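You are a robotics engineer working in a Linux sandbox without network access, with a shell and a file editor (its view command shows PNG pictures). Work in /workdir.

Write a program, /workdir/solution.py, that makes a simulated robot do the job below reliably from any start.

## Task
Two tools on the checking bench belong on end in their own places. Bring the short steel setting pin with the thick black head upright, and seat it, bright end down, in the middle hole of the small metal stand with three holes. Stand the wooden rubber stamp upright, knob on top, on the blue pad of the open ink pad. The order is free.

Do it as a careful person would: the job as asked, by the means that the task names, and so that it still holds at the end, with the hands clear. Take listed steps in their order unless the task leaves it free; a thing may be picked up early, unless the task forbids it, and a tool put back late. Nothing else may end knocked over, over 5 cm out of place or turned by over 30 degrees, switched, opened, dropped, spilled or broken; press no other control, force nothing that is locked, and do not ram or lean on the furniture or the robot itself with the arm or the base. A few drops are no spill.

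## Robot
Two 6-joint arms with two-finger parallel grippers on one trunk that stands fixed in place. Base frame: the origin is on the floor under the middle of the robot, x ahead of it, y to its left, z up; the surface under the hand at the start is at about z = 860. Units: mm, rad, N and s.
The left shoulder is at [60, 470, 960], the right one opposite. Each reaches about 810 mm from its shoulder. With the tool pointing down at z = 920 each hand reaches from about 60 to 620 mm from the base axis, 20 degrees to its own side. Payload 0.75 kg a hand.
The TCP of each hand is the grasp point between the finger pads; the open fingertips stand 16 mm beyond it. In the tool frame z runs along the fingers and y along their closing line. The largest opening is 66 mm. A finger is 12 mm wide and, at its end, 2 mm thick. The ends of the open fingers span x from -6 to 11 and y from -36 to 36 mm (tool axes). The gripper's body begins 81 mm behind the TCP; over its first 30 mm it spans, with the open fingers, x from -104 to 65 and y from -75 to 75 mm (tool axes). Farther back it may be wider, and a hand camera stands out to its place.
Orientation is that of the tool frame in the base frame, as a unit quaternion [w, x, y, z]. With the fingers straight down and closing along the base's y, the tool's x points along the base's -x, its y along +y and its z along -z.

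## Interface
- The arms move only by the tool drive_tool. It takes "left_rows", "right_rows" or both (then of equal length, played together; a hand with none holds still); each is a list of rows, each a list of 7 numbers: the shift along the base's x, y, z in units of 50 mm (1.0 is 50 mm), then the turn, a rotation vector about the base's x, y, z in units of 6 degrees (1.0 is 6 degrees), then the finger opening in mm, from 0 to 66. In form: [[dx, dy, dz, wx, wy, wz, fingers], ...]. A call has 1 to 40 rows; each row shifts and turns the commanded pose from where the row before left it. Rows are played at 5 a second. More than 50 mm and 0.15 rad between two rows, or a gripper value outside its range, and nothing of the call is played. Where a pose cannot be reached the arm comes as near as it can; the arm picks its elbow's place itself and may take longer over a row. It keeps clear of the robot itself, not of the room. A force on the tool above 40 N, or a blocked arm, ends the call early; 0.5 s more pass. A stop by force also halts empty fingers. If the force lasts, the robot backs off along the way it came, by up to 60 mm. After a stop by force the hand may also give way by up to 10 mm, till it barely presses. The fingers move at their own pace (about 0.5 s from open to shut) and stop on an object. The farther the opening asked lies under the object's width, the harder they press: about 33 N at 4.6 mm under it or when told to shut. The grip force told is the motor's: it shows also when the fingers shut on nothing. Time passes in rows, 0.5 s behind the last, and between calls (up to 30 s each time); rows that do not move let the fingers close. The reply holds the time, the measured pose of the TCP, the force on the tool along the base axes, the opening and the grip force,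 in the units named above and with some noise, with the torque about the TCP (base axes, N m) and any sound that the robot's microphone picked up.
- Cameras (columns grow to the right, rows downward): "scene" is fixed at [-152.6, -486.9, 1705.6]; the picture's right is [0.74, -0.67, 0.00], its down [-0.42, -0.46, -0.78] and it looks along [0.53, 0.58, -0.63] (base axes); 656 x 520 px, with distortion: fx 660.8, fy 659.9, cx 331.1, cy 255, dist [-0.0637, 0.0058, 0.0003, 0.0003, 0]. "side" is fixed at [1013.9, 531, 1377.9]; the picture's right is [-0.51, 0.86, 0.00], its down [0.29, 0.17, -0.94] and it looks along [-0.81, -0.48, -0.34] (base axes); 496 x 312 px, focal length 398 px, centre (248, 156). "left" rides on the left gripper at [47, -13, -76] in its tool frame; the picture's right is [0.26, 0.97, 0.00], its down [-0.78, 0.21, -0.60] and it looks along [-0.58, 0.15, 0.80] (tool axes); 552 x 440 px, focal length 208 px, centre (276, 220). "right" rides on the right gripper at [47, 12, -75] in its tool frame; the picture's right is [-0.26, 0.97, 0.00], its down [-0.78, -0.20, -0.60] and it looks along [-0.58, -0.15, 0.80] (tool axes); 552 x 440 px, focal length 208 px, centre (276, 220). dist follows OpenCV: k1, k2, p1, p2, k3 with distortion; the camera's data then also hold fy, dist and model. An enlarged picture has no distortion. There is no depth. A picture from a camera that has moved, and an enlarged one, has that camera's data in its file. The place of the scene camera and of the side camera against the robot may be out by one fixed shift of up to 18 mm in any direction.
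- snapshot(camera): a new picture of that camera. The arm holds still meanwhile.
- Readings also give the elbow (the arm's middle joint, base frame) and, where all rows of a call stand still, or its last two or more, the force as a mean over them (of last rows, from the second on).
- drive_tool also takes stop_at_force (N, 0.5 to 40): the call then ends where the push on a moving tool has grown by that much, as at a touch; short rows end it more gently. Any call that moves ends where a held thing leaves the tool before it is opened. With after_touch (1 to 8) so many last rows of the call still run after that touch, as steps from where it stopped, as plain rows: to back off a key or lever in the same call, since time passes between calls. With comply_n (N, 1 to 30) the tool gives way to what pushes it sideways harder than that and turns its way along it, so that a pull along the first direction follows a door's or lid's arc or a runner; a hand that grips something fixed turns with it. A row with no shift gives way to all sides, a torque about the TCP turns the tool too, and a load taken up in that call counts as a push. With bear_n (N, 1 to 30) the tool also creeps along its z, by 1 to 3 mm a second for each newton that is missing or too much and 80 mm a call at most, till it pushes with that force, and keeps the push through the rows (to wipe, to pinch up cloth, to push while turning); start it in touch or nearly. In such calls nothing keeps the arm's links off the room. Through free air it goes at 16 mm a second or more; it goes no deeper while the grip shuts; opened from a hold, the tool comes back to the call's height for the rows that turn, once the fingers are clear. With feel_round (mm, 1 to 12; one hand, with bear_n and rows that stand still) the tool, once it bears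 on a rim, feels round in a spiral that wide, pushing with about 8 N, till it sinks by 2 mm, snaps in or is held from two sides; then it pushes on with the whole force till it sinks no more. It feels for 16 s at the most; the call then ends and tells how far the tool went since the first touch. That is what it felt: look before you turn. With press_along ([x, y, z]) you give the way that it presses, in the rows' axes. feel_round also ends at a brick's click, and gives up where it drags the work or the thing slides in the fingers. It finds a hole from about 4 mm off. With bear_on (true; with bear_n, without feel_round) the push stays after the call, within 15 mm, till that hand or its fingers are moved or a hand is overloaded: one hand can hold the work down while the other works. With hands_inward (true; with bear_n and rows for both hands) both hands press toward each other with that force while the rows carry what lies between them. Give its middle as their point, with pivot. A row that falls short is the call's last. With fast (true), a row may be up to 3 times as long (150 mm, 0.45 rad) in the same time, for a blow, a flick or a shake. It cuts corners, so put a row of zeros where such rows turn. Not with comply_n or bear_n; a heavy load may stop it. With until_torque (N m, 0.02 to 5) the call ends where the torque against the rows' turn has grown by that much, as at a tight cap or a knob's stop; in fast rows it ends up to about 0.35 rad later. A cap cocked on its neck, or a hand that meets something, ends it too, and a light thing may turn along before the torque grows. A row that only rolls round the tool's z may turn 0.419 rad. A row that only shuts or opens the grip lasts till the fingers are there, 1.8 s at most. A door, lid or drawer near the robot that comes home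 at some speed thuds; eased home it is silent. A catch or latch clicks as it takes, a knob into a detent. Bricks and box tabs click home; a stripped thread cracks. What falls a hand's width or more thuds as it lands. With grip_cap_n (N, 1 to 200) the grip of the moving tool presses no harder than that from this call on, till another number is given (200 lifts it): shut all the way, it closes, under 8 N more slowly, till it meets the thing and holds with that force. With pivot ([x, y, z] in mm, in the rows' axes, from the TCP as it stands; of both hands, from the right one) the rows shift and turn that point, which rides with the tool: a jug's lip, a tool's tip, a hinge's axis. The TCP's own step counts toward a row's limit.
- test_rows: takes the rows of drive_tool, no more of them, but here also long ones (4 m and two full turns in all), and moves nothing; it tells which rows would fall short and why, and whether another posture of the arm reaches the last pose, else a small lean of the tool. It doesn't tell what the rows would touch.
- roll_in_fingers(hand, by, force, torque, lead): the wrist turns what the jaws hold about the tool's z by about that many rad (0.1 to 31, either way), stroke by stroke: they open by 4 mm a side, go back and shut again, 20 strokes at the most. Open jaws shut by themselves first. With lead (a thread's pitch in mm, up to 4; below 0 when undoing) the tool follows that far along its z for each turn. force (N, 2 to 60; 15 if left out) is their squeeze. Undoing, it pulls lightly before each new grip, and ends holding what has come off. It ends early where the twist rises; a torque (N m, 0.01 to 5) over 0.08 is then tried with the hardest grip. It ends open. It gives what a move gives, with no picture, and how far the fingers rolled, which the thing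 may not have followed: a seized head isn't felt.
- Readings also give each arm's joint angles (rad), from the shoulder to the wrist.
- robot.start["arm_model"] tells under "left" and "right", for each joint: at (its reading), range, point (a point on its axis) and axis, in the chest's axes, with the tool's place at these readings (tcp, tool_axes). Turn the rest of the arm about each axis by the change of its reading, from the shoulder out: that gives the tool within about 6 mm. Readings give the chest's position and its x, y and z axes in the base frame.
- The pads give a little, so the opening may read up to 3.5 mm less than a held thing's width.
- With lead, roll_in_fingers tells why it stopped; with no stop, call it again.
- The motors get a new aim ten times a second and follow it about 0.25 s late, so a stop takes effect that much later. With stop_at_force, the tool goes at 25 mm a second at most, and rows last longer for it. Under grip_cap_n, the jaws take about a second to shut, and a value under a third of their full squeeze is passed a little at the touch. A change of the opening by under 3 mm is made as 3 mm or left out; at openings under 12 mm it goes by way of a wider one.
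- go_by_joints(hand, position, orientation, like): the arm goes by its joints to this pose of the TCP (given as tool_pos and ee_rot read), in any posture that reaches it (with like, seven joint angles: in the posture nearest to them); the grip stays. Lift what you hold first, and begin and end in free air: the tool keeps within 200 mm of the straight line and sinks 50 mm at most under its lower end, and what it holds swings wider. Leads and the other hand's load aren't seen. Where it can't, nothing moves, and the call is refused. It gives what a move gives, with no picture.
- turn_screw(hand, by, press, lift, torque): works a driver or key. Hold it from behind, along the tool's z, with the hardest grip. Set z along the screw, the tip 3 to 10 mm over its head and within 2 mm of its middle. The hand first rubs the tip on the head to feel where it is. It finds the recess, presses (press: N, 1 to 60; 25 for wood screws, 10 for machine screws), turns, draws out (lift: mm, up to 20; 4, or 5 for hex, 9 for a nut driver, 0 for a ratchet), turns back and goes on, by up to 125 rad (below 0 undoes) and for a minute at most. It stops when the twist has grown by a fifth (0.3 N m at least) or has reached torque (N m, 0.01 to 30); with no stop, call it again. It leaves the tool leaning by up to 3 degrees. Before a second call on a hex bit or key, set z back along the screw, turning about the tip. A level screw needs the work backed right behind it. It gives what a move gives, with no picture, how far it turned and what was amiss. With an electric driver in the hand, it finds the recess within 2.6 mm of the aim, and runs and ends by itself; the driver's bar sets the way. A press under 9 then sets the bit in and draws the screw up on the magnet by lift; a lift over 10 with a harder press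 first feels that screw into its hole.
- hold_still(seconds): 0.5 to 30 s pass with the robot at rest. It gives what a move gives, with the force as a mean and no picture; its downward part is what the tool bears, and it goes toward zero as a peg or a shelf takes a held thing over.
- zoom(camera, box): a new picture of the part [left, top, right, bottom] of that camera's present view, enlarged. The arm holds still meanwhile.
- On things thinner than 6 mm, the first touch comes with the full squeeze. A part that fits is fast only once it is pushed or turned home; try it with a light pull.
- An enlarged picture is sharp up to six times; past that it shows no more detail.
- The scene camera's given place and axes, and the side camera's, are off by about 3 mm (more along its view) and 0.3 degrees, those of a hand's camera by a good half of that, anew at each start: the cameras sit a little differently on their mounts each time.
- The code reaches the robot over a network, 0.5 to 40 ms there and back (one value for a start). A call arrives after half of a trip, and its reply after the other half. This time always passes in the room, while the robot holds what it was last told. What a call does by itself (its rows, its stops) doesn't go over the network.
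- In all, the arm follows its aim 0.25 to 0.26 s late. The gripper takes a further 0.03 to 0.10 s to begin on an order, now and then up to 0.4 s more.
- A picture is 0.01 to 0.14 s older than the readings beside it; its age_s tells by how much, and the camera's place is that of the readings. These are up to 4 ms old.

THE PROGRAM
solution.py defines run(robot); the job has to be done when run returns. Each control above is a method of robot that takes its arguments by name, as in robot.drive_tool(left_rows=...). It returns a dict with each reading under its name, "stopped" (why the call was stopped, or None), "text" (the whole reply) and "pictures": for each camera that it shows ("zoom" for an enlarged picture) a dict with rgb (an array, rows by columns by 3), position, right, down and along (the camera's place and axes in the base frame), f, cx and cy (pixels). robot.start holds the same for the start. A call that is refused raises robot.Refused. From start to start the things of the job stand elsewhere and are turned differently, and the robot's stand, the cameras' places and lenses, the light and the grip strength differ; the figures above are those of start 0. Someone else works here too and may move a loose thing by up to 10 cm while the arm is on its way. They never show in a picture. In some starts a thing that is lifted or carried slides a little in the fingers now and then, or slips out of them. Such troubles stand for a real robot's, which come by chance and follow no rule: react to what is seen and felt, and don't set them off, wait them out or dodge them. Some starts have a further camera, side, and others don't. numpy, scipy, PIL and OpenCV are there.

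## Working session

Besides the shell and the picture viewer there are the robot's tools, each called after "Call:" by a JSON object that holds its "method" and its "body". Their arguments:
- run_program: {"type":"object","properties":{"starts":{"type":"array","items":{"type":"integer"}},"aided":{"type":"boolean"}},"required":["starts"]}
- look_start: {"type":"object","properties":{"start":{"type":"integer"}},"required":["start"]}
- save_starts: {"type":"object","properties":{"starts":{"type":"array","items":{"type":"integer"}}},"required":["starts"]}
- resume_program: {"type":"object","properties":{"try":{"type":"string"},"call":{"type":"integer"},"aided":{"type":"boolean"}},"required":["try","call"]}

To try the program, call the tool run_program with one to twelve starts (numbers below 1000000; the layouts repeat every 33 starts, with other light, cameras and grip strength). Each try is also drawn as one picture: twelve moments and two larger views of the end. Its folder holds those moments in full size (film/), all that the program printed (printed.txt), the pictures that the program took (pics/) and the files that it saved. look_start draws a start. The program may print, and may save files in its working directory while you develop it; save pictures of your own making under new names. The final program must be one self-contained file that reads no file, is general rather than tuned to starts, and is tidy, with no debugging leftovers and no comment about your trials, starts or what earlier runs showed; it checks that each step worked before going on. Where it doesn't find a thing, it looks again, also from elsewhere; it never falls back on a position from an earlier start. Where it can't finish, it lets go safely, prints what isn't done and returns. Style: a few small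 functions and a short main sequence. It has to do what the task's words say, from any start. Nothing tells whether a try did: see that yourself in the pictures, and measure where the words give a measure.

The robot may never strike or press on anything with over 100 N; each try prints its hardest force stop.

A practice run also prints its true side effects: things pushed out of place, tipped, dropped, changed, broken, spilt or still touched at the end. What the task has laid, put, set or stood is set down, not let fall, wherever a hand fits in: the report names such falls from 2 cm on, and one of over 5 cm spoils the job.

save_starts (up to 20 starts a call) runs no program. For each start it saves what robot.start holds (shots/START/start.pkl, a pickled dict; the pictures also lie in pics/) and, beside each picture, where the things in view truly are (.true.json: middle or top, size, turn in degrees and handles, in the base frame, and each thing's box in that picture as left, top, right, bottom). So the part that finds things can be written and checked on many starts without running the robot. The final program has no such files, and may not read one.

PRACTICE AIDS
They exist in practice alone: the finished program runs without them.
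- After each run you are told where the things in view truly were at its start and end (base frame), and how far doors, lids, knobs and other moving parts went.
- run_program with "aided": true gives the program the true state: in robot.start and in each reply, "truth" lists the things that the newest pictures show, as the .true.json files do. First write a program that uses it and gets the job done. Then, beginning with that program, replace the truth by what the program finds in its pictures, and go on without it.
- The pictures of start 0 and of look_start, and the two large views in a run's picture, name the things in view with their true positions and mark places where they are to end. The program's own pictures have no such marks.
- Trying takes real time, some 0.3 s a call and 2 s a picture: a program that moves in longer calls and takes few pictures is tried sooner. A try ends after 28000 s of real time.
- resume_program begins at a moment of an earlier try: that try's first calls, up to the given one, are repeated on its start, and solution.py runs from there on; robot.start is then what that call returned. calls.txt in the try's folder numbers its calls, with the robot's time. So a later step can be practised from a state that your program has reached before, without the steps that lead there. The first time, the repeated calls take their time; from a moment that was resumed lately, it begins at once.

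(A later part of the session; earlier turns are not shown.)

```bash
cd /workdir; cat > summ.py <<'E'
import json,glob,os,pickle
for s in sorted(int(x) for x in os.listdir('shots')):
    p=f'shots/{s}/pics/000_scene.true.json'
    if not os.path.exists(p): continue
    T=json.load(open(p))['things']
    d=pickle.load(open(f'shots/{s}/start.pkl','rb'))
    print('==',s,list(d['pictures']), d['left_tool_pos'], d['right_tool_pos'], d['chest position'], d['arm_model']['left']['point'][1], d['pictures']['scene']['position'], d['pictures']['scene']['rgb'].shape, d['pictures']['scene']['f'],d['pictures']['left']['rgb'].shape, d['pictures']['left']['f'])
    for t in T:
        if any(k in t['name'] for k in ['pin','stamp','ink']):
            print('   ',{k:v for k,v in t.items()})
E
python3 summ.py
```

```text
== 0 ['scene', 'right', 'left', 'side'] [300.1, 470.2, 1157.8] [300.5, -470.0, 1158.5] [0.1, 0.0, 960.0] [60.0, 470.0, 0.0] [-152.6 -486.9 1705.6] (520, 656, 3) 660.8 (440, 552, 3) 207.9
    {'name': 'setting pin', 'centre': [484.0, -69.0, 871.0], 'size': [22.0, 22.0, 81.0], 'yaw': -89.0, 'tilt': 90, 'foot_top_z': [858.0, 884.0], 'box': [429, 350, 466, 383]}
    {'name': 'middle pin stand hole', 'top': [430.0, -220.0, 872.0], 'size': [15.0, 15.0], 'yaw': -90.0}
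    {'name': 'rubber stamp', 'centre': [492.0, 70.0, 897.0], 'size': [62.0, 32.0, 78.0], 'yaw': -90.0, 'tilt': 43, 'foot_top_z': [858.0, 937.0], 'handles': [[507.0, 70.0, 913.0]], 'box': [367, 290, 408, 337]}
    {'name': 'ink pad', 'top': [382.0, 286.0, 874.0], 'size': [96.0, 58.0], 'yaw': 51.0}
    {'name': 'ink pad', 'centre': [354.0, 309.0, 868.0], 'size': [110.0, 144.0, 16.0], 'yaw': 51.0, 'tilt': 0, 'foot_top_z': [860.0, 876.0], 'box': [210, 267, 289, 313]}
    {'name': 'pin stand', 'centre': [430.0, -220.0, 879.0], 'size': [120.0, 50.0, 38.0], 'yaw': -90.0, 'tilt': 0, 'foot_top_z': [860.0, 898.0], 'box': [460, 403, 545, 478]}
== 2 ['scene', 'right', 'left', 'side'] [300.2, 469.7, 1158.7] [300.1, -469.6, 1158.6] [0.1, -0.1, 960.1] [60.0, 470.0, 0.0] [ 591.8 -570.1 1779.3] (520, 656, 3) 603.7 (440, 552, 3) 207.9
    {'name': 'setting pin', 'centre': [484.0, -69.0, 871.0], 'size': [22.0, 22.0, 81.0], 'yaw': -89.0, 'tilt': 90, 'foot_top_z': [858.0, 884.0], 'box': [387, 344, 427, 369]}
    {'name': 'middle pin stand hole', 'top': [430.0, -220.0, 872.0], 'size': [15.0, 15.0], 'yaw': -90.0}
    {'name': 'rubber stamp', 'centre': [492.0, 70.0, 897.0], 'size': [62.0, 32.0, 78.0], 'yaw': -90.0, 'tilt': 43, 'foot_top_z': [858.0, 937.0], 'handles': [[507.0, 70.0, 913.0]], 'box': [423, 278, 468, 313]}
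    {'name': 'ink pad', 'top': [434.0, 301.0, 874.0], 'size': [96.0, 58.0], 'yaw': -18.0}
    {'name': 'ink pad', 'centre': [445.0, 335.0, 868.0], 'size': [110.0, 144.0, 16.0], 'yaw': -18.0, 'tilt': 0, 'foot_top_z': [860.0, 876.0], 'box': [431, 170, 512, 234]}
    {'name': 'pin stand', 'centre': [430.0, -220.0, 879.0], 'size': [120.0, 50.0, 38.0], 'yaw': -90.0, 'tilt': 0, 'foot_top_z': [860.0, 898.0], 'box': [308, 383, 371, 463]}
== 3 ['scene', 'right', 'left', 'side'] [300.3, 470.0, 1157.8] [300.5, -470.3, 1158.2] [0.1, -0.1, 960.0] [60.0, 470.0, 0.0] [ 838.5 -353.7 1792.9] (520, 656, 3) 537.2 (440, 552, 3) 207.9
    {'name': 'setting pin', 'centre': [534.0, -69.0, 871.0], 'size': [22.0, 22.0, 81.0], 'yaw': -89.0, 'tilt': 90, 'foot_top_z': [858.0, 884.0], 'box': [380, 362, 405, 392]}
    {'name': 'middle pin stand hole', 'top': [480.0, -220.0, 872.0], 'size': [15.0, 15.0], 'yaw': -90.0}
    {'name': 'rubber stamp', 'centre': [542.0, 70.0, 897.0], 'size': [62.0, 32.0, 78.0], 'yaw': -90.0, 'tilt': 43, 'foot_top_z': [858.0, 937.0], 'handles': [[557.0, 70.0, 913.0]], 'box': [439, 330, 479, 359]}
    {'name': 'ink pad', 'top': [376.0, 195.0, 874.0], 'size': [96.0, 58.0], 'yaw': -2.0}
    {'name': 'ink pad', 'centre': [377.0, 231.0, 868.0], 'size': [110.0, 144.0, 16.0], 'yaw': -2.0, 'tilt': 0, 'foot_top_z': [860.0, 876.0], 'box': [434, 234, 518, 295]}
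    {'name': 'pin stand', 'centre': [480.0, -220.0, 879.0], 'size': [120.0, 50.0, 38.0], 'yaw': -90.0, 'tilt': 0, 'foot_top_z': [860.0, 898.0], 'box': [273, 369, 345, 422]}
== 4 ['scene', 'right', 'left', 'side'] [300.5, 470.4, 1157.5] [300.7, -470.3, 1158.0] [0.0, -0.1, 960.0] [60.0, 470.0, 0.0] [ 969.1  378.6 1614.6] (520, 656, 3) 517.0 (440, 552, 3) 207.9
    {'name': 'setting pin', 'centre': [534.0, -69.0, 871.0], 'size': [22.0, 22.0, 81.0], 'yaw': -89.0, 'tilt': 90, 'foot_top_z': [858.0, 884.0], 'box': [199, 354, 222, 380]}
    {'name': 'middle pin stand hole', 'top': [480.0, -220.0, 872.0], 'size': [15.0, 15.0], 'yaw': -90.0}
    {'name': 'rubber stamp', 'centre': [542.0, 70.0, 897.0], 'size': [62.0, 32.0, 78.0], 'yaw': -90.0, 'tilt': 43, 'foot_top_z': [858.0, 937.0], 'handles': [[557.0, 70.0, 913.0]], 'box': [255, 379, 295, 407]}
    {'name': 'ink pad', 'top': [311.0, 172.0, 874.0], 'size': [96.0, 58.0], 'yaw': -99.0}
    {'name': 'pin stand', 'centre': [480.0, -220.0, 879.0], 'size': [120.0, 50.0, 38.0], 'yaw': -90.0, 'tilt': 0, 'foot_top_z': [860.0, 898.0], 'box': [126, 308, 191, 350]}
    {'name': 'ink pad', 'centre': [347.0, 166.0, 868.0], 'size': [110.0, 144.0, 16.0], 'yaw': -99.0, 'tilt': 0, 'foot_top_z': [860.0, 876.0], 'box': [321, 307, 407, 382]}
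== 6 ['scene', 'right', 'left', 'side'] [299.9, 470.2, 1158.4] [300.6, -470.0, 1158.4] [0.1, -0.1, 960.0] [60.0, 470.0, 0.0] [ 888.9 -195.2 1753. ] (520, 656, 3) 478.5 (440, 552, 3) 207.9
    {'name': 'setting pin', 'centre': [484.0, -69.0, 871.0], 'size': [22.0, 22.0, 81.0], 'yaw': -89.0, 'tilt': 90, 'foot_top_z': [858.0, 884.0], 'box': [328, 353, 344, 382]}
    {'name': 'middle pin stand hole', 'top': [430.0, -220.0, 872.0], 'size': [15.0, 15.0], 'yaw': -90.0}
    {'name': 'rubber stamp', 'centre': [492.0, 70.0, 897.0], 'size': [62.0, 32.0, 78.0], 'yaw': -90.0, 'tilt': 43, 'foot_top_z': [858.0, 937.0], 'handles': [[507.0, 70.0, 913.0]], 'box': [387, 341, 420, 366]}
    {'name': 'ink pad', 'top': [292.0, 294.0, 874.0], 'size': [96.0, 58.0], 'yaw': -67.0}
    {'name': 'ink pad', 'centre': [325.0, 308.0, 868.0], 'size': [110.0, 144.0, 16.0], 'yaw': -67.0, 'tilt': 0, 'foot_top_z': [860.0, 876.0], 'box': [438, 244, 515, 308]}
    {'name': 'pin stand', 'centre': [430.0, -220.0, 879.0], 'size': [120.0, 50.0, 38.0], 'yaw': -90.0, 'tilt': 0, 'foot_top_z': [860.0, 898.0], 'box': [229, 349, 291, 388]}
== 8 ['scene', 'right', 'left', 'side'] [300.5, 469.8, 1157.5] [300.0, -469.8, 1158.2] [-0.2, -0.0, 959.8] [60.0, 470.0, 0.0] [ 363.  -675.8 1731.3] (520, 656, 3) 618.0 (440, 552, 3) 207.9
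    {'name': 'setting pin', 'centre': [534.0, -69.0, 871.0], 'size': [22.0, 22.0, 81.0], 'yaw': -89.0, 'tilt': 90, 'foot_top_z': [858.0, 884.0], 'box': [387, 361, 433, 376]}
    {'name': 'middle pin stand hole', 'top': [480.0, -220.0, 872.0], 'size': [15.0, 15.0], 'yaw': -90.0}
    {'name': 'rubber stamp', 'centre': [542.0, 70.0, 897.0], 'size': [62.0, 32.0, 78.0], 'yaw': -90.0, 'tilt': 43, 'foot_top_z': [858.0, 937.0], 'handles': [[557.0, 70.0, 913.0]], 'box': [384, 280, 424, 321]}
    {'name': 'ink pad', 'top': [467.0, 341.0, 874.0], 'size': [96.0, 58.0], 'yaw': -30.0}
    {'name': 'ink pad', 'centre': [485.0, 372.0, 868.0], 'size': [110.0, 144.0, 16.0], 'yaw': -30.0, 'tilt': 0, 'foot_top_z': [860.0, 876.0], 'box': [322, 177, 394, 231]}
    {'name': 'pin stand', 'centre': [480.0, -220.0, 879.0], 'size': [120.0, 50.0, 38.0], 'yaw': -90.0, 'tilt': 0, 'foot_top_z': [860.0, 898.0], 'box': [370, 411, 414, 494]}
== 9 ['scene', 'right', 'left', 'side'] [300.7, 470.2, 1158.3] [249.6, -148.2, 1209.1] [-0.0, -0.1, 959.8] [60.0, 470.0, 0.0] [ 274.9 -584.3 1595.1] (520, 656, 3) 519.9 (440, 552, 3) 207.9
    {'name': 'setting pin', 'centre': [534.0, -69.0, 871.0], 'size': [22.0, 22.0, 81.0], 'yaw': -89.0, 'tilt': 90, 'foot_top_z': [858.0, 884.0], 'box': [379, 361, 426, 380]}
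    {'name': 'middle pin stand hole', 'top': [480.0, -220.0, 872.0], 'size': [15.0, 15.0], 'yaw': -90.0}
    {'name': 'rubber stamp', 'centre': [524.0, 51.0, 899.0], 'size': [62.0, 32.0, 78.0], 'yaw': 171.0, 'tilt': 0, 'foot_top_z': [860.0, 938.0], 'handles': [[524.0, 51.0, 921.0]], 'box': [359, 292, 394, 329]}
    {'name': 'ink pad', 'top': [526.0, 133.0, 874.0], 'size': [96.0, 58.0], 'yaw': 75.0}
    {'name': 'pin stand', 'centre': [480.0, -220.0, 879.0], 'size': [120.0, 50.0, 38.0], 'yaw': -90.0, 'tilt': 0, 'foot_top_z': [860.0, 898.0], 'box': [376, 414, 436, 501]}
== 10 ['scene', 'right', 'left', 'side'] [300.1, 470.3, 1157.9] [300.2, -469.8, 1158.1] [0.0, 0.1, 960.0] [60.0, 470.0, 0.0] [ 962.5 -181.5 1769. ] (520, 656, 3) 493.9 (440, 552, 3) 207.9
    {'name': 'setting pin', 'centre': [534.0, -69.0, 871.0], 'size': [22.0, 22.0, 81.0], 'yaw': -89.0, 'tilt': 90, 'foot_top_z': [858.0, 884.0], 'box': [328, 360, 342, 388]}
    {'name': 'middle pin stand hole', 'top': [480.0, -220.0, 872.0], 'size': [15.0, 15.0], 'yaw': -90.0}
    {'name': 'rubber stamp', 'centre': [542.0, 70.0, 897.0], 'size': [62.0, 32.0, 78.0], 'yaw': -90.0, 'tilt': 43, 'foot_top_z': [858.0, 937.0], 'handles': [[557.0, 70.0, 913.0]], 'box': [388, 349, 421, 375]}
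    {'name': 'ink pad', 'top': [391.0, 225.0, 874.0], 'size': [96.0, 58.0], 'yaw': 10.0}
    {'name': 'ink pad', 'centre': [385.0, 261.0, 868.0], 'size': [110.0, 144.0, 16.0], 'yaw': 10.0, 'tilt': 0, 'foot_top_z': [860.0, 876.0], 'box': [427, 264, 507, 322]}
    {'name': 'pin stand', 'centre': [480.0, -220.0, 879.0], 'size': [120.0, 50.0, 38.0], 'yaw': -90.0, 'tilt': 0, 'foot_top_z': [860.0, 898.0], 'box': [226, 354, 290, 390]}
== 11 ['scene', 'right', 'left', 'side'] [300.3, 469.9, 1158.2] [300.9, -470.2, 1157.9] [0.1, 0.0, 960.0] [60.0, 470.0, 0.0] [ 758.1 -422.8 1751.7] (520, 656, 3) 613.9 (440, 552, 3) 207.9
    {'name': 'setting pin', 'centre': [484.0, -69.0, 871.0], 'size': [22.0, 22.0, 81.0], 'yaw': -89.0, 'tilt': 90, 'foot_top_z': [858.0, 884.0], 'box': [345, 376, 380, 408]}
    {'name': 'middle pin stand hole', 'top': [430.0, -220.0, 872.0], 'size': [15.0, 15.0], 'yaw': -90.0}
    {'name': 'rubber stamp', 'centre': [492.0, 70.0, 897.0], 'size': [62.0, 32.0, 78.0], 'yaw': -90.0, 'tilt': 43, 'foot_top_z': [858.0, 937.0], 'handles': [[507.0, 70.0, 913.0]], 'box': [402, 321, 449, 356]}
    {'name': 'ink pad', 'top': [278.0, 207.0, 874.0], 'size': [96.0, 58.0], 'yaw': -90.0}
    {'name': 'ink pad', 'centre': [314.0, 207.0, 868.0], 'size': [110.0, 144.0, 16.0], 'yaw': -90.0, 'tilt': 0, 'foot_top_z': [860.0, 876.0], 'box': [356, 211, 450, 286]}
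    {'name': 'pin stand', 'centre': [430.0, -220.0, 879.0], 'size': [120.0, 50.0, 38.0], 'yaw': -90.0, 'tilt': 0, 'foot_top_z': [860.0, 898.0], 'box': [231, 402, 313, 479]}
== 12 ['scene', 'right', 'left', 'side'] [300.4, 470.4, 1157.5] [249.2, -148.6, 1210.0] [-0.1, -0.2, 960.0] [60.0, 470.0, 0.0] [1050.8  196.8 1595.9] (520, 656, 3) 537.9 (440, 552, 3) 207.9
    {'name': 'setting pin', 'centre': [484.0, -119.0, 871.0], 'size': [22.0, 22.0, 81.0], 'yaw': -89.0, 'tilt': 90, 'foot_top_z': [858.0, 884.0], 'box': [186, 373, 205, 398]}
    {'name': 'middle pin stand hole', 'top': [430.0, -270.0, 872.0], 'size': [15.0, 15.0], 'yaw': -90.0}
    {'name': 'rubber stamp', 'centre': [480.0, 19.0, 893.0], 'size': [62.0, 32.0, 78.0], 'yaw': -91.0, 'tilt': 56, 'foot_top_z': [858.0, 928.0], 'handles': [[498.0, 18.0, 905.0]], 'box': [255, 378, 291, 407]}
    {'name': 'ink pad', 'top': [332.0, 78.0, 874.0], 'size': [96.0, 58.0], 'yaw': -104.0}
    {'name': 'pin stand', 'centre': [430.0, -270.0, 879.0], 'size': [120.0, 50.0, 38.0], 'yaw': -90.0, 'tilt': 0, 'foot_top_z': [860.0, 898.0], 'box': [89, 342, 161, 378]}
    {'name': 'ink pad', 'centre': [367.0, 70.0, 868.0], 'size': [110.0, 144.0, 16.0], 'yaw': -104.0, 'tilt': 0, 'foot_top_z': [860.0, 876.0], 'box': [267, 324, 352, 398]}
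== 13 ['scene', 'right', 'left', 'side'] [300.0, 470.4, 1158.0] [300.5, -470.0, 1157.9] [-0.0, 0.1, 960.0] [60.0, 470.0, 0.0] [1173.9  -67.6 1585.6] (520, 656, 3) 516.2 (440, 552, 3) 207.9
    {'name': 'setting pin', 'centre': [534.0, -69.0, 871.0], 'size': [22.0, 22.0, 81.0], 'yaw': -89.0, 'tilt': 90, 'foot_top_z': [858.0, 884.0], 'box': [298, 370, 310, 392]}
    {'name': 'middle pin stand hole', 'top': [480.0, -220.0, 872.0], 'size': [15.0, 15.0], 'yaw': -90.0}
    {'name': 'rubber stamp', 'centre': [542.0, 70.0, 897.0], 'size': [62.0, 32.0, 78.0], 'yaw': -90.0, 'tilt': 43, 'foot_top_z': [858.0, 937.0], 'handles': [[557.0, 70.0, 913.0]], 'box': [364, 370, 399, 389]}
    {'name': 'ink pad', 'top': [458.0, 279.0, 874.0], 'size': [96.0, 58.0], 'yaw': 147.0}
    {'name': 'ink pad', 'centre': [438.0, 249.0, 868.0], 'size': [110.0, 144.0, 16.0], 'yaw': 147.0, 'tilt': 0, 'foot_top_z': [860.0, 876.0], 'box': [420, 318, 508, 379]}
    {'name': 'pin stand', 'centre': [480.0, -220.0, 879.0], 'size': [120.0, 50.0, 38.0], 'yaw': -90.0, 'tilt': 0, 'foot_top_z': [860.0, 898.0], 'box': [189, 354, 256, 387]}
== 14 ['scene', 'right', 'left', 'side'] [300.5, 469.3, 1158.2] [300.3, -469.8, 1158.3] [0.1, -0.1, 960.0] [60.0, 470.0, 0.0] [1118.5 -119.9 1588.8] (520, 656, 3) 498.3 (440, 552, 3) 207.9
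    {'name': 'setting pin', 'centre': [484.0, -69.0, 871.0], 'size': [22.0, 22.0, 81.0], 'yaw': -89.0, 'tilt': 90, 'foot_top_z': [858.0, 884.0], 'box': [311, 367, 325, 389]}
    {'name': 'middle pin stand hole', 'top': [430.0, -220.0, 872.0], 'size': [15.0, 15.0], 'yaw': -90.0}
    {'name': 'rubber stamp', 'centre': [492.0, 70.0, 897.0], 'size': [62.0, 32.0, 78.0], 'yaw': -90.0, 'tilt': 43, 'foot_top_z': [858.0, 937.0], 'handles': [[507.0, 70.0, 913.0]], 'box': [376, 364, 410, 383]}
    {'name': 'ink pad', 'top': [453.0, 347.0, 874.0], 'size': [96.0, 58.0], 'yaw': 129.0}
    {'name': 'ink pad', 'centre': [425.0, 324.0, 868.0], 'size': [110.0, 144.0, 16.0], 'yaw': 129.0, 'tilt': 0, 'foot_top_z': [860.0, 876.0], 'box': [466, 318, 556, 372]}
    {'name': 'pin stand', 'centre': [430.0, -220.0, 879.0], 'size': [120.0, 50.0, 38.0], 'yaw': -90.0, 'tilt': 0, 'foot_top_z': [860.0, 898.0], 'box': [205, 353, 270, 387]}
== 15 ['scene', 'right', 'left', 'side'] [300.3, 469.7, 1157.9] [302.7, -185.0, 1208.9] [0.1, 0.0, 960.0] [60.0, 470.0, 0.0] [ 844.2 -359.3 1693. ] (520, 656, 3) 597.8 (440, 552, 3) 207.9
    {'name': 'setting pin', 'centre': [484.0, -119.0, 871.0], 'size': [22.0, 22.0, 81.0], 'yaw': -89.0, 'tilt': 90, 'foot_top_z': [858.0, 884.0], 'box': [313, 392, 344, 427]}
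    {'name': 'middle pin stand hole', 'top': [430.0, -270.0, 872.0], 'size': [15.0, 15.0], 'yaw': -90.0}
    {'name': 'rubber stamp', 'centre': [492.0, 20.0, 897.0], 'size': [62.0, 32.0, 78.0], 'yaw': -90.0, 'tilt': 43, 'foot_top_z': [858.0, 937.0], 'handles': [[507.0, 20.0, 913.0]], 'box': [381, 346, 428, 381]}
    {'name': 'ink pad', 'top': [490.0, 211.0, 874.0], 'size': [96.0, 58.0], 'yaw': 110.0}
    {'name': 'pin stand', 'centre': [430.0, -270.0, 879.0], 'size': [120.0, 50.0, 38.0], 'yaw': -90.0, 'tilt': 0, 'foot_top_z': [860.0, 898.0], 'box': [184, 408, 272, 481]}
    {'name': 'ink pad', 'centre': [456.0, 199.0, 868.0], 'size': [110.0, 144.0, 16.0], 'yaw': 110.0, 'tilt': 0, 'foot_top_z': [860.0, 876.0], 'box': [422, 272, 525, 339]}
== 16 ['scene', 'right', 'left', 'side'] [300.6, 469.8, 1158.0] [300.6, -469.9, 1157.8] [0.1, 0.0, 960.1] [60.0, 470.0, 0.0] [ 451.  -559.5 1825.3] (520, 656, 3) 611.1 (440, 552, 3) 207.9
    {'name': 'setting pin', 'centre': [534.0, -19.0, 871.0], 'size': [22.0, 22.0, 81.0], 'yaw': -89.0, 'tilt': 90, 'foot_top_z': [858.0, 884.0], 'box': [392, 363, 434, 378]}
    {'name': 'middle pin stand hole', 'top': [480.0, -170.0, 872.0], 'size': [15.0, 15.0], 'yaw': -90.0}
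    {'name': 'rubber stamp', 'centre': [542.0, 120.0, 897.0], 'size': [62.0, 32.0, 78.0], 'yaw': -90.0, 'tilt': 43, 'foot_top_z': [858.0, 937.0], 'handles': [[557.0, 120.0, 913.0]], 'box': [403, 286, 441, 321]}
    {'name': 'ink pad', 'top': [395.0, 257.0, 874.0], 'size': [96.0, 58.0], 'yaw': -65.0}
    {'name': 'ink pad', 'centre': [428.0, 272.0, 868.0], 'size': [110.0, 144.0, 16.0], 'yaw': -65.0, 'tilt': 0, 'foot_top_z': [860.0, 876.0], 'box': [326, 216, 410, 272]}
== 17 ['scene', 'right', 'left', 'side'] [300.5, 469.8, 1158.0] [300.4, -469.7, 1157.9] [-0.1, -0.0, 960.0] [60.0, 470.0, 0.0] [ 843.2  252.  1803.5] (520, 656, 3) 494.8 (440, 552, 3) 207.9
    {'name': 'setting pin', 'centre': [484.0, -119.0, 871.0], 'size': [22.0, 22.0, 81.0], 'yaw': -89.0, 'tilt': 90, 'foot_top_z': [858.0, 884.0], 'box': [217, 337, 237, 365]}
    {'name': 'middle pin stand hole', 'top': [430.0, -270.0, 872.0], 'size': [15.0, 15.0], 'yaw': -90.0}
    {'name': 'rubber stamp', 'centre': [492.0, 20.0, 897.0], 'size': [62.0, 32.0, 78.0], 'yaw': -90.0, 'tilt': 43, 'foot_top_z': [858.0, 937.0], 'handles': [[507.0, 20.0, 913.0]], 'box': [271, 360, 304, 388]}
    {'name': 'ink pad', 'top': [345.0, 232.0, 874.0], 'size': [96.0, 58.0], 'yaw': -136.0}
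    {'name': 'pin stand', 'centre': [430.0, -270.0, 879.0], 'size': [120.0, 50.0, 38.0], 'yaw': -90.0, 'tilt': 0, 'foot_top_z': [860.0, 898.0], 'box': [145, 296, 204, 333]}
    {'name': 'ink pad', 'centre': [370.0, 206.0, 868.0], 'size': [110.0, 144.0, 16.0], 'yaw': -136.0, 'tilt': 0, 'foot_top_z': [860.0, 876.0], 'box': [348, 323, 435, 396]}
== 18 ['scene', 'right', 'left', 'side'] [300.7, 469.6, 1157.6] [300.4, -470.2, 1158.7] [-0.1, 0.1, 960.1] [60.0, 470.0, 0.0] [1048.9  -38.  1636.4] (520, 656, 3) 478.0 (440, 552, 3) 207.9
    {'name': 'setting pin', 'centre': [484.0, -19.0, 871.0], 'size': [22.0, 22.0, 81.0], 'yaw': -89.0, 'tilt': 90, 'foot_top_z': [858.0, 884.0], 'box': [328, 357, 341, 381]}
    {'name': 'middle pin stand hole', 'top': [430.0, -170.0, 872.0], 'size': [15.0, 15.0], 'yaw': -90.0}
    {'name': 'rubber stamp', 'centre': [492.0, 120.0, 897.0], 'size': [62.0, 32.0, 78.0], 'yaw': -90.0, 'tilt': 43, 'foot_top_z': [858.0, 937.0], 'handles': [[507.0, 120.0, 913.0]], 'box': [389, 360, 422, 379]}
    {'name': 'ink pad', 'top': [343.0, 241.0, 874.0], 'size': [96.0, 58.0], 'yaw': 29.0}
    {'name': 'ink pad', 'centre': [325.0, 273.0, 868.0], 'size': [110.0, 144.0, 16.0], 'yaw': 29.0, 'tilt': 0, 'foot_top_z': [860.0, 876.0], 'box': [422, 289, 503, 345]}
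    {'name': 'pin stand', 'centre': [430.0, -170.0, 879.0], 'size': [120.0, 50.0, 38.0], 'yaw': -90.0, 'tilt': 0, 'foot_top_z': [860.0, 898.0], 'box': [228, 342, 289, 371]}
== 19 ['scene', 'right', 'left', 'side'] [300.3, 470.5, 1157.8] [300.4, -470.0, 1158.1] [0.1, -0.0, 959.9] [60.0, 470.0, 0.0] [1019.1  395.7 1591.3] (520, 656, 3) 533.4 (440, 552, 3) 207.9
    {'name': 'setting pin', 'centre': [484.0, -119.0, 871.0], 'size': [22.0, 22.0, 81.0], 'yaw': -89.0, 'tilt': 90, 'foot_top_z': [858.0, 884.0], 'box': [186, 351, 209, 373]}
    {'name': 'middle pin stand hole', 'top': [430.0, -270.0, 872.0], 'size': [15.0, 15.0], 'yaw': -90.0}
    {'name': 'rubber stamp', 'centre': [492.0, 20.0, 897.0], 'size': [62.0, 32.0, 78.0], 'yaw': -90.0, 'tilt': 43, 'foot_top_z': [858.0, 937.0], 'handles': [[507.0, 20.0, 913.0]], 'box': [239, 373, 280, 400]}
    {'name': 'ink pad', 'top': [467.0, 172.0, 874.0], 'size': [96.0, 58.0], 'yaw': 142.0}
    {'name': 'pin stand', 'centre': [430.0, -270.0, 879.0], 'size': [120.0, 50.0, 38.0], 'yaw': -90.0, 'tilt': 0, 'foot_top_z': [860.0, 898.0], 'box': [115, 308, 179, 348]}
== 20 ['scene', 'right', 'left', 'side'] [300.6, 470.3, 1157.7] [300.3, -469.9, 1158.4] [0.1, 0.0, 959.9] [60.0, 470.0, 0.0] [ 995.9 -346.7 1595.8] (520, 656, 3) 509.7 (440, 552, 3) 207.9
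    {'name': 'setting pin', 'centre': [484.0, -69.0, 871.0], 'size': [22.0, 22.0, 81.0], 'yaw': -89.0, 'tilt': 90, 'foot_top_z': [858.0, 884.0], 'box': [351, 370, 371, 395]}
    {'name': 'middle pin stand hole', 'top': [430.0, -220.0, 872.0], 'size': [15.0, 15.0], 'yaw': -90.0}
    {'name': 'rubber stamp', 'centre': [492.0, 70.0, 897.0], 'size': [62.0, 32.0, 78.0], 'yaw': -90.0, 'tilt': 43, 'foot_top_z': [858.0, 937.0], 'handles': [[507.0, 70.0, 913.0]], 'box': [414, 349, 453, 374]}
    {'name': 'ink pad', 'top': [357.0, 184.0, 874.0], 'size': [96.0, 58.0], 'yaw': -2.0}
    {'name': 'pin stand', 'centre': [430.0, -220.0, 879.0], 'size': [120.0, 50.0, 38.0], 'yaw': -90.0, 'tilt': 0, 'foot_top_z': [860.0, 898.0], 'box': [238, 369, 311, 417]}
    {'name': 'ink pad', 'centre': [358.0, 220.0, 868.0], 'size': [110.0, 144.0, 16.0], 'yaw': -2.0, 'tilt': 0, 'foot_top_z': [860.0, 876.0], 'box': [422, 284, 508, 334]}
== 22 ['scene', 'right', 'left', 'side'] [300.1, 470.0, 1158.3] [300.4, -469.7, 1158.0] [0.0, -0.0, 959.9] [60.0, 470.0, 0.0] [ 562.8 -615.3 1808.7] (520, 656, 3) 572.8 (440, 552, 3) 207.9
    {'name': 'setting pin', 'centre': [534.0, -19.0, 871.0], 'size': [22.0, 22.0, 81.0], 'yaw': -89.0, 'tilt': 90, 'foot_top_z': [858.0, 884.0], 'box': [398, 313, 436, 331]}
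    {'name': 'middle pin stand hole', 'top': [480.0, -170.0, 872.0], 'size': [15.0, 15.0], 'yaw': -90.0}
    {'name': 'rubber stamp', 'centre': [542.0, 120.0, 897.0], 'size': [62.0, 32.0, 78.0], 'yaw': -90.0, 'tilt': 43, 'foot_top_z': [858.0, 937.0], 'handles': [[557.0, 120.0, 913.0]], 'box': [421, 249, 459, 281]}
    {'name': 'ink pad', 'top': [499.0, 388.0, 874.0], 'size': [96.0, 58.0], 'yaw': 118.0}
    {'name': 'ink pad', 'centre': [467.0, 371.0, 868.0], 'size': [110.0, 144.0, 16.0], 'yaw': 118.0, 'tilt': 0, 'foot_top_z': [860.0, 876.0], 'box': [397, 157, 470, 201]}
== 23 ['scene', 'right', 'left', 'side'] [300.2, 470.0, 1158.7] [300.3, -470.1, 1158.7] [-0.1, 0.0, 960.0] [60.0, 470.0, 0.0] [ 426.2 -538.7 1838.1] (520, 656, 3) 561.8 (440, 552, 3) 207.9
    {'name': 'setting pin', 'centre': [484.0, -69.0, 871.0], 'size': [22.0, 22.0, 81.0], 'yaw': -89.0, 'tilt': 90, 'foot_top_z': [858.0, 884.0], 'box': [386, 363, 425, 377]}
    {'name': 'middle pin stand hole', 'top': [430.0, -220.0, 872.0], 'size': [15.0, 15.0], 'yaw': -90.0}
    {'name': 'rubber stamp', 'centre': [502.0, 54.0, 900.0], 'size': [62.0, 32.0, 78.0], 'yaw': -104.0, 'tilt': 30, 'foot_top_z': [859.0, 942.0], 'handles': [[512.0, 51.0, 919.0]], 'box': [403, 298, 439, 330]}
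    {'name': 'ink pad', 'top': [421.0, 199.0, 874.0], 'size': [96.0, 58.0], 'yaw': -171.0}
    {'name': 'pin stand', 'centre': [430.0, -220.0, 879.0], 'size': [120.0, 50.0, 38.0], 'yaw': -90.0, 'tilt': 0, 'foot_top_z': [860.0, 898.0], 'box': [349, 411, 386, 486]}
    {'name': 'ink pad', 'centre': [426.0, 163.0, 868.0], 'size': [110.0, 144.0, 16.0], 'yaw': -171.0, 'tilt': 0, 'foot_top_z': [860.0, 876.0], 'box': [363, 240, 418, 299]}
== 25 ['scene', 'right', 'left', 'side'] [300.6, 469.7, 1157.7] [300.8, -470.2, 1158.4] [0.2, -0.0, 960.1] [60.0, 470.0, 0.0] [ 815.5  311.1 1836.9] (520, 656, 3) 609.7 (440, 552, 3) 207.9
    {'name': 'setting pin', 'centre': [484.0, -69.0, 871.0], 'size': [22.0, 22.0, 81.0], 'yaw': -89.0, 'tilt': 90, 'foot_top_z': [858.0, 884.0], 'box': [225, 315, 252, 346]}
    {'name': 'middle pin stand hole', 'top': [430.0, -220.0, 872.0], 'size': [15.0, 15.0], 'yaw': -90.0}
    {'name': 'rubber stamp', 'centre': [492.0, 70.0, 897.0], 'size': [62.0, 32.0, 78.0], 'yaw': -90.0, 'tilt': 43, 'foot_top_z': [858.0, 937.0], 'handles': [[507.0, 70.0, 913.0]], 'box': [283, 350, 324, 384]}
    {'name': 'ink pad', 'top': [423.0, 366.0, 874.0], 'size': [96.0, 58.0], 'yaw': 100.0}
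    {'name': 'ink pad', 'centre': [387.0, 359.0, 868.0], 'size': [110.0, 144.0, 16.0], 'yaw': 100.0, 'tilt': 0, 'foot_top_z': [860.0, 876.0], 'box': [439, 359, 522, 461]}
    {'name': 'pin stand', 'centre': [430.0, -220.0, 879.0], 'size': [120.0, 50.0, 38.0], 'yaw': -90.0, 'tilt': 0, 'foot_top_z': [860.0, 898.0], 'box': [152, 253, 219, 303]}
== 26 ['scene', 'right', 'left', 'side'] [300.5, 470.0, 1158.3] [301.7, -186.7, 1210.4] [0.1, 0.0, 960.1] [60.0, 470.0, 0.0] [ 980.2 -588.7 1959.2] (520, 656, 3) 660.8 (440, 552, 3) 207.9
    {'name': 'setting pin', 'centre': [534.0, -119.0, 871.0], 'size': [22.0, 22.0, 81.0], 'yaw': -89.0, 'tilt': 90, 'foot_top_z': [858.0, 884.0], 'box': [334, 376, 362, 402]}
    {'name': 'middle pin stand hole', 'top': [480.0, -270.0, 872.0], 'size': [15.0, 15.0], 'yaw': -90.0}
    {'name': 'rubber stamp', 'centre': [542.0, 20.0, 897.0], 'size': [62.0, 32.0, 78.0], 'yaw': -90.0, 'tilt': 43, 'foot_top_z': [858.0, 937.0], 'handles': [[557.0, 20.0, 913.0]], 'box': [384, 333, 424, 362]}
    {'name': 'ink pad', 'top': [458.0, 252.0, 874.0], 'size': [96.0, 58.0], 'yaw': -20.0}
    {'name': 'pin stand', 'centre': [480.0, -270.0, 879.0], 'size': [120.0, 50.0, 38.0], 'yaw': -90.0, 'tilt': 0, 'foot_top_z': [860.0, 898.0], 'box': [238, 396, 306, 456]}
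    {'name': 'ink pad', 'centre': [471.0, 286.0, 868.0], 'size': [110.0, 144.0, 16.0], 'yaw': -20.0, 'tilt': 0, 'foot_top_z': [860.0, 876.0], 'box': [427, 242, 507, 296]}
== 27 ['scene', 'right', 'left', 'side'] [300.7, 469.9, 1157.8] [300.4, -469.7, 1158.6] [-0.1, 0.2, 960.0] [60.0, 470.0, 0.0] [1027.3  430.9 1585.5] (520, 656, 3) 543.8 (440, 552, 3) 207.9
    {'name': 'setting pin', 'centre': [534.0, -69.0, 871.0], 'size': [22.0, 22.0, 81.0], 'yaw': -89.0, 'tilt': 90, 'foot_top_z': [858.0, 884.0], 'box': [184, 356, 209, 380]}
    {'name': 'middle pin stand hole', 'top': [480.0, -220.0, 872.0], 'size': [15.0, 15.0], 'yaw': -90.0}
    {'name': 'rubber stamp', 'centre': [542.0, 70.0, 897.0], 'size': [62.0, 32.0, 78.0], 'yaw': -90.0, 'tilt': 43, 'foot_top_z': [858.0, 937.0], 'handles': [[557.0, 70.0, 913.0]], 'box': [238, 382, 282, 410]}
    {'name': 'ink pad', 'top': [425.0, 279.0, 874.0], 'size': [96.0, 58.0], 'yaw': -140.0}
    {'name': 'ink pad', 'centre': [448.0, 251.0, 868.0], 'size': [110.0, 144.0, 16.0], 'yaw': -140.0, 'tilt': 0, 'foot_top_z': [860.0, 876.0], 'box': [329, 369, 432, 442]}
    {'name': 'pin stand', 'centre': [480.0, -220.0, 879.0], 'size': [120.0, 50.0, 38.0], 'yaw': -90.0, 'tilt': 0, 'foot_top_z': [860.0, 898.0], 'box': [113, 309, 178, 352]}
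== 28 ['scene', 'right', 'left', 'side'] [300.4, 469.9, 1158.0] [300.4, -470.3, 1158.0] [-0.1, -0.0, 960.0] [60.0, 470.0, 0.0] [  34.9 -523.  1800.9] (520, 656, 3) 648.0 (440, 552, 3) 207.9
    {'name': 'setting pin', 'centre': [484.0, -69.0, 871.0], 'size': [22.0, 22.0, 81.0], 'yaw': -89.0, 'tilt': 90, 'foot_top_z': [858.0, 884.0], 'box': [434, 348, 479, 375]}
    {'name': 'middle pin stand hole', 'top': [430.0, -220.0, 872.0], 'size': [15.0, 15.0], 'yaw': -90.0}
    {'name': 'rubber stamp', 'centre': [492.0, 70.0, 897.0], 'size': [62.0, 32.0, 78.0], 'yaw': -90.0, 'tilt': 43, 'foot_top_z': [858.0, 937.0], 'handles': [[507.0, 70.0, 913.0]], 'box': [396, 274, 439, 318]}
    {'name': 'ink pad', 'top': [316.0, 289.0, 874.0], 'size': [96.0, 58.0], 'yaw': -143.0}
    {'name': 'ink pad', 'centre': [338.0, 260.0, 868.0], 'size': [110.0, 144.0, 16.0], 'yaw': -143.0, 'tilt': 0, 'foot_top_z': [860.0, 876.0], 'box': [255, 225, 347, 292]}
    {'name': 'pin stand', 'centre': [430.0, -220.0, 879.0], 'size': [120.0, 50.0, 38.0], 'yaw': -90.0, 'tilt': 0, 'foot_top_z': [860.0, 898.0], 'box': [445, 411, 516, 493]}
== 29 ['scene', 'right', 'left', 'side'] [299.7, 470.3, 1158.2] [300.6, -469.6, 1158.5] [0.1, -0.1, 960.0] [60.0, 470.0, 0.0] [1020.   339.7 1618.7] (520, 656, 3) 517.1 (440, 552, 3) 207.9
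    {'name': 'setting pin', 'centre': [534.0, -69.0, 871.0], 'size': [22.0, 22.0, 81.0], 'yaw': -89.0, 'tilt': 90, 'foot_top_z': [858.0, 884.0], 'box': [213, 356, 234, 381]}
    {'name': 'middle pin stand hole', 'top': [480.0, -220.0, 872.0], 'size': [15.0, 15.0], 'yaw': -90.0}
    {'name': 'rubber stamp', 'centre': [542.0, 70.0, 897.0], 'size': [62.0, 32.0, 78.0], 'yaw': -90.0, 'tilt': 43, 'foot_top_z': [858.0, 937.0], 'handles': [[557.0, 70.0, 913.0]], 'box': [272, 378, 310, 404]}
    {'name': 'ink pad', 'top': [366.0, 170.0, 874.0], 'size': [96.0, 58.0], 'yaw': 178.0}
    {'name': 'pin stand', 'centre': [480.0, -220.0, 879.0], 'size': [120.0, 50.0, 38.0], 'yaw': -90.0, 'tilt': 0, 'foot_top_z': [860.0, 898.0], 'box': [135, 314, 199, 354]}
    {'name': 'ink pad', 'centre': [365.0, 134.0, 868.0], 'size': [110.0, 144.0, 16.0], 'yaw': 178.0, 'tilt': 0, 'foot_top_z': [860.0, 876.0], 'box': [310, 314, 398, 374]}
== 30 ['scene', 'right', 'left', 'side'] [300.2, 470.6, 1157.5] [300.4, -470.6, 1158.3] [0.1, 0.1, 959.8] [60.0, 470.0, 0.0] [  43.4 -449.2 1828.2] (520, 656, 3) 649.3 (440, 552, 3) 207.9
    {'name': 'setting pin', 'centre': [484.0, -69.0, 871.0], 'size': [22.0, 22.0, 81.0], 'yaw': -89.0, 'tilt': 90, 'foot_top_z': [858.0, 884.0], 'box': [376, 326, 416, 359]}
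    {'name': 'middle pin stand hole', 'top': [430.0, -220.0, 872.0], 'size': [15.0, 15.0], 'yaw': -90.0}
    {'name': 'rubber stamp', 'centre': [485.0, 77.0, 895.0], 'size': [62.0, 32.0, 78.0], 'yaw': -72.0, 'tilt': 50, 'foot_top_z': [858.0, 932.0], 'handles': [[501.0, 83.0, 909.0]], 'box': [319, 258, 359, 305]}
    {'name': 'ink pad', 'top': [522.0, 168.0, 874.0], 'size': [96.0, 58.0], 'yaw': -167.0}
    {'name': 'pin stand', 'centre': [430.0, -220.0, 879.0], 'size': [120.0, 50.0, 38.0], 'yaw': -90.0, 'tilt': 0, 'foot_top_z': [860.0, 898.0], 'box': [397, 389, 473, 466]}
== 32 ['scene', 'right', 'left', 'side'] [300.7, 470.3, 1157.7] [300.3, -188.8, 1210.5] [0.1, 0.1, 960.0] [60.0, 470.0, 0.0] [ 828.4  148.5 1836.9] (520, 656, 3) 537.4 (440, 552, 3) 207.9
    {'name': 'setting pin', 'centre': [484.0, -119.0, 871.0], 'size': [22.0, 22.0, 81.0], 'yaw': -89.0, 'tilt': 90, 'foot_top_z': [858.0, 884.0], 'box': [216, 343, 232, 374]}
    {'name': 'middle pin stand hole', 'top': [430.0, -270.0, 872.0], 'size': [15.0, 15.0], 'yaw': -90.0}
    {'name': 'rubber stamp', 'centre': [492.0, 20.0, 897.0], 'size': [62.0, 32.0, 78.0], 'yaw': -90.0, 'tilt': 43, 'foot_top_z': [858.0, 937.0], 'handles': [[507.0, 20.0, 913.0]], 'box': [277, 356, 312, 386]}
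    {'name': 'ink pad', 'top': [331.0, 297.0, 874.0], 'size': [96.0, 58.0], 'yaw': -68.0}
    {'name': 'ink pad', 'centre': [365.0, 311.0, 868.0], 'size': [110.0, 144.0, 16.0], 'yaw': -68.0, 'tilt': 0, 'foot_top_z': [860.0, 876.0], 'box': [411, 297, 489, 377]}
    {'name': 'pin stand', 'centre': [430.0, -270.0, 879.0], 'size': [120.0, 50.0, 38.0], 'yaw': -90.0, 'tilt': 0, 'foot_top_z': [860.0, 898.0], 'box': [123, 313, 188, 346]}
```

```bash
cd /workdir; mkdir -p v; cat > mont.py <<'E'
import json,os,pickle,cv2,numpy as np
S=sorted(int(x) for x in os.listdir('shots') if os.path.exists(f'shots/{x}/start.pkl'))
ims=[]
for s in S:
    d=pickle.load(open(f'shots/{s}/start.pkl','rb'))
    im=d['pictures']['scene']['rgb'][:,:,::-1].copy()
    cv2.putText(im,str(s),(10,30),0,1,(0,255,255),2)
    ims.append(im)
for k in range(0,len(ims),6):
    g=ims[k:k+6]
    while len(g)<6: g.append(np.zeros_like(ims[0]))
    cv2.imwrite(f'v/m{k//6}.jpg',np.vstack([np.hstack(g[:3]),np.hstack(g[3:])]),[1,92])
E
python3 mont.py; ls v
```

```text
m0.jpg
m1.jpg
m2.jpg
m3.jpg
m4.jpg
```

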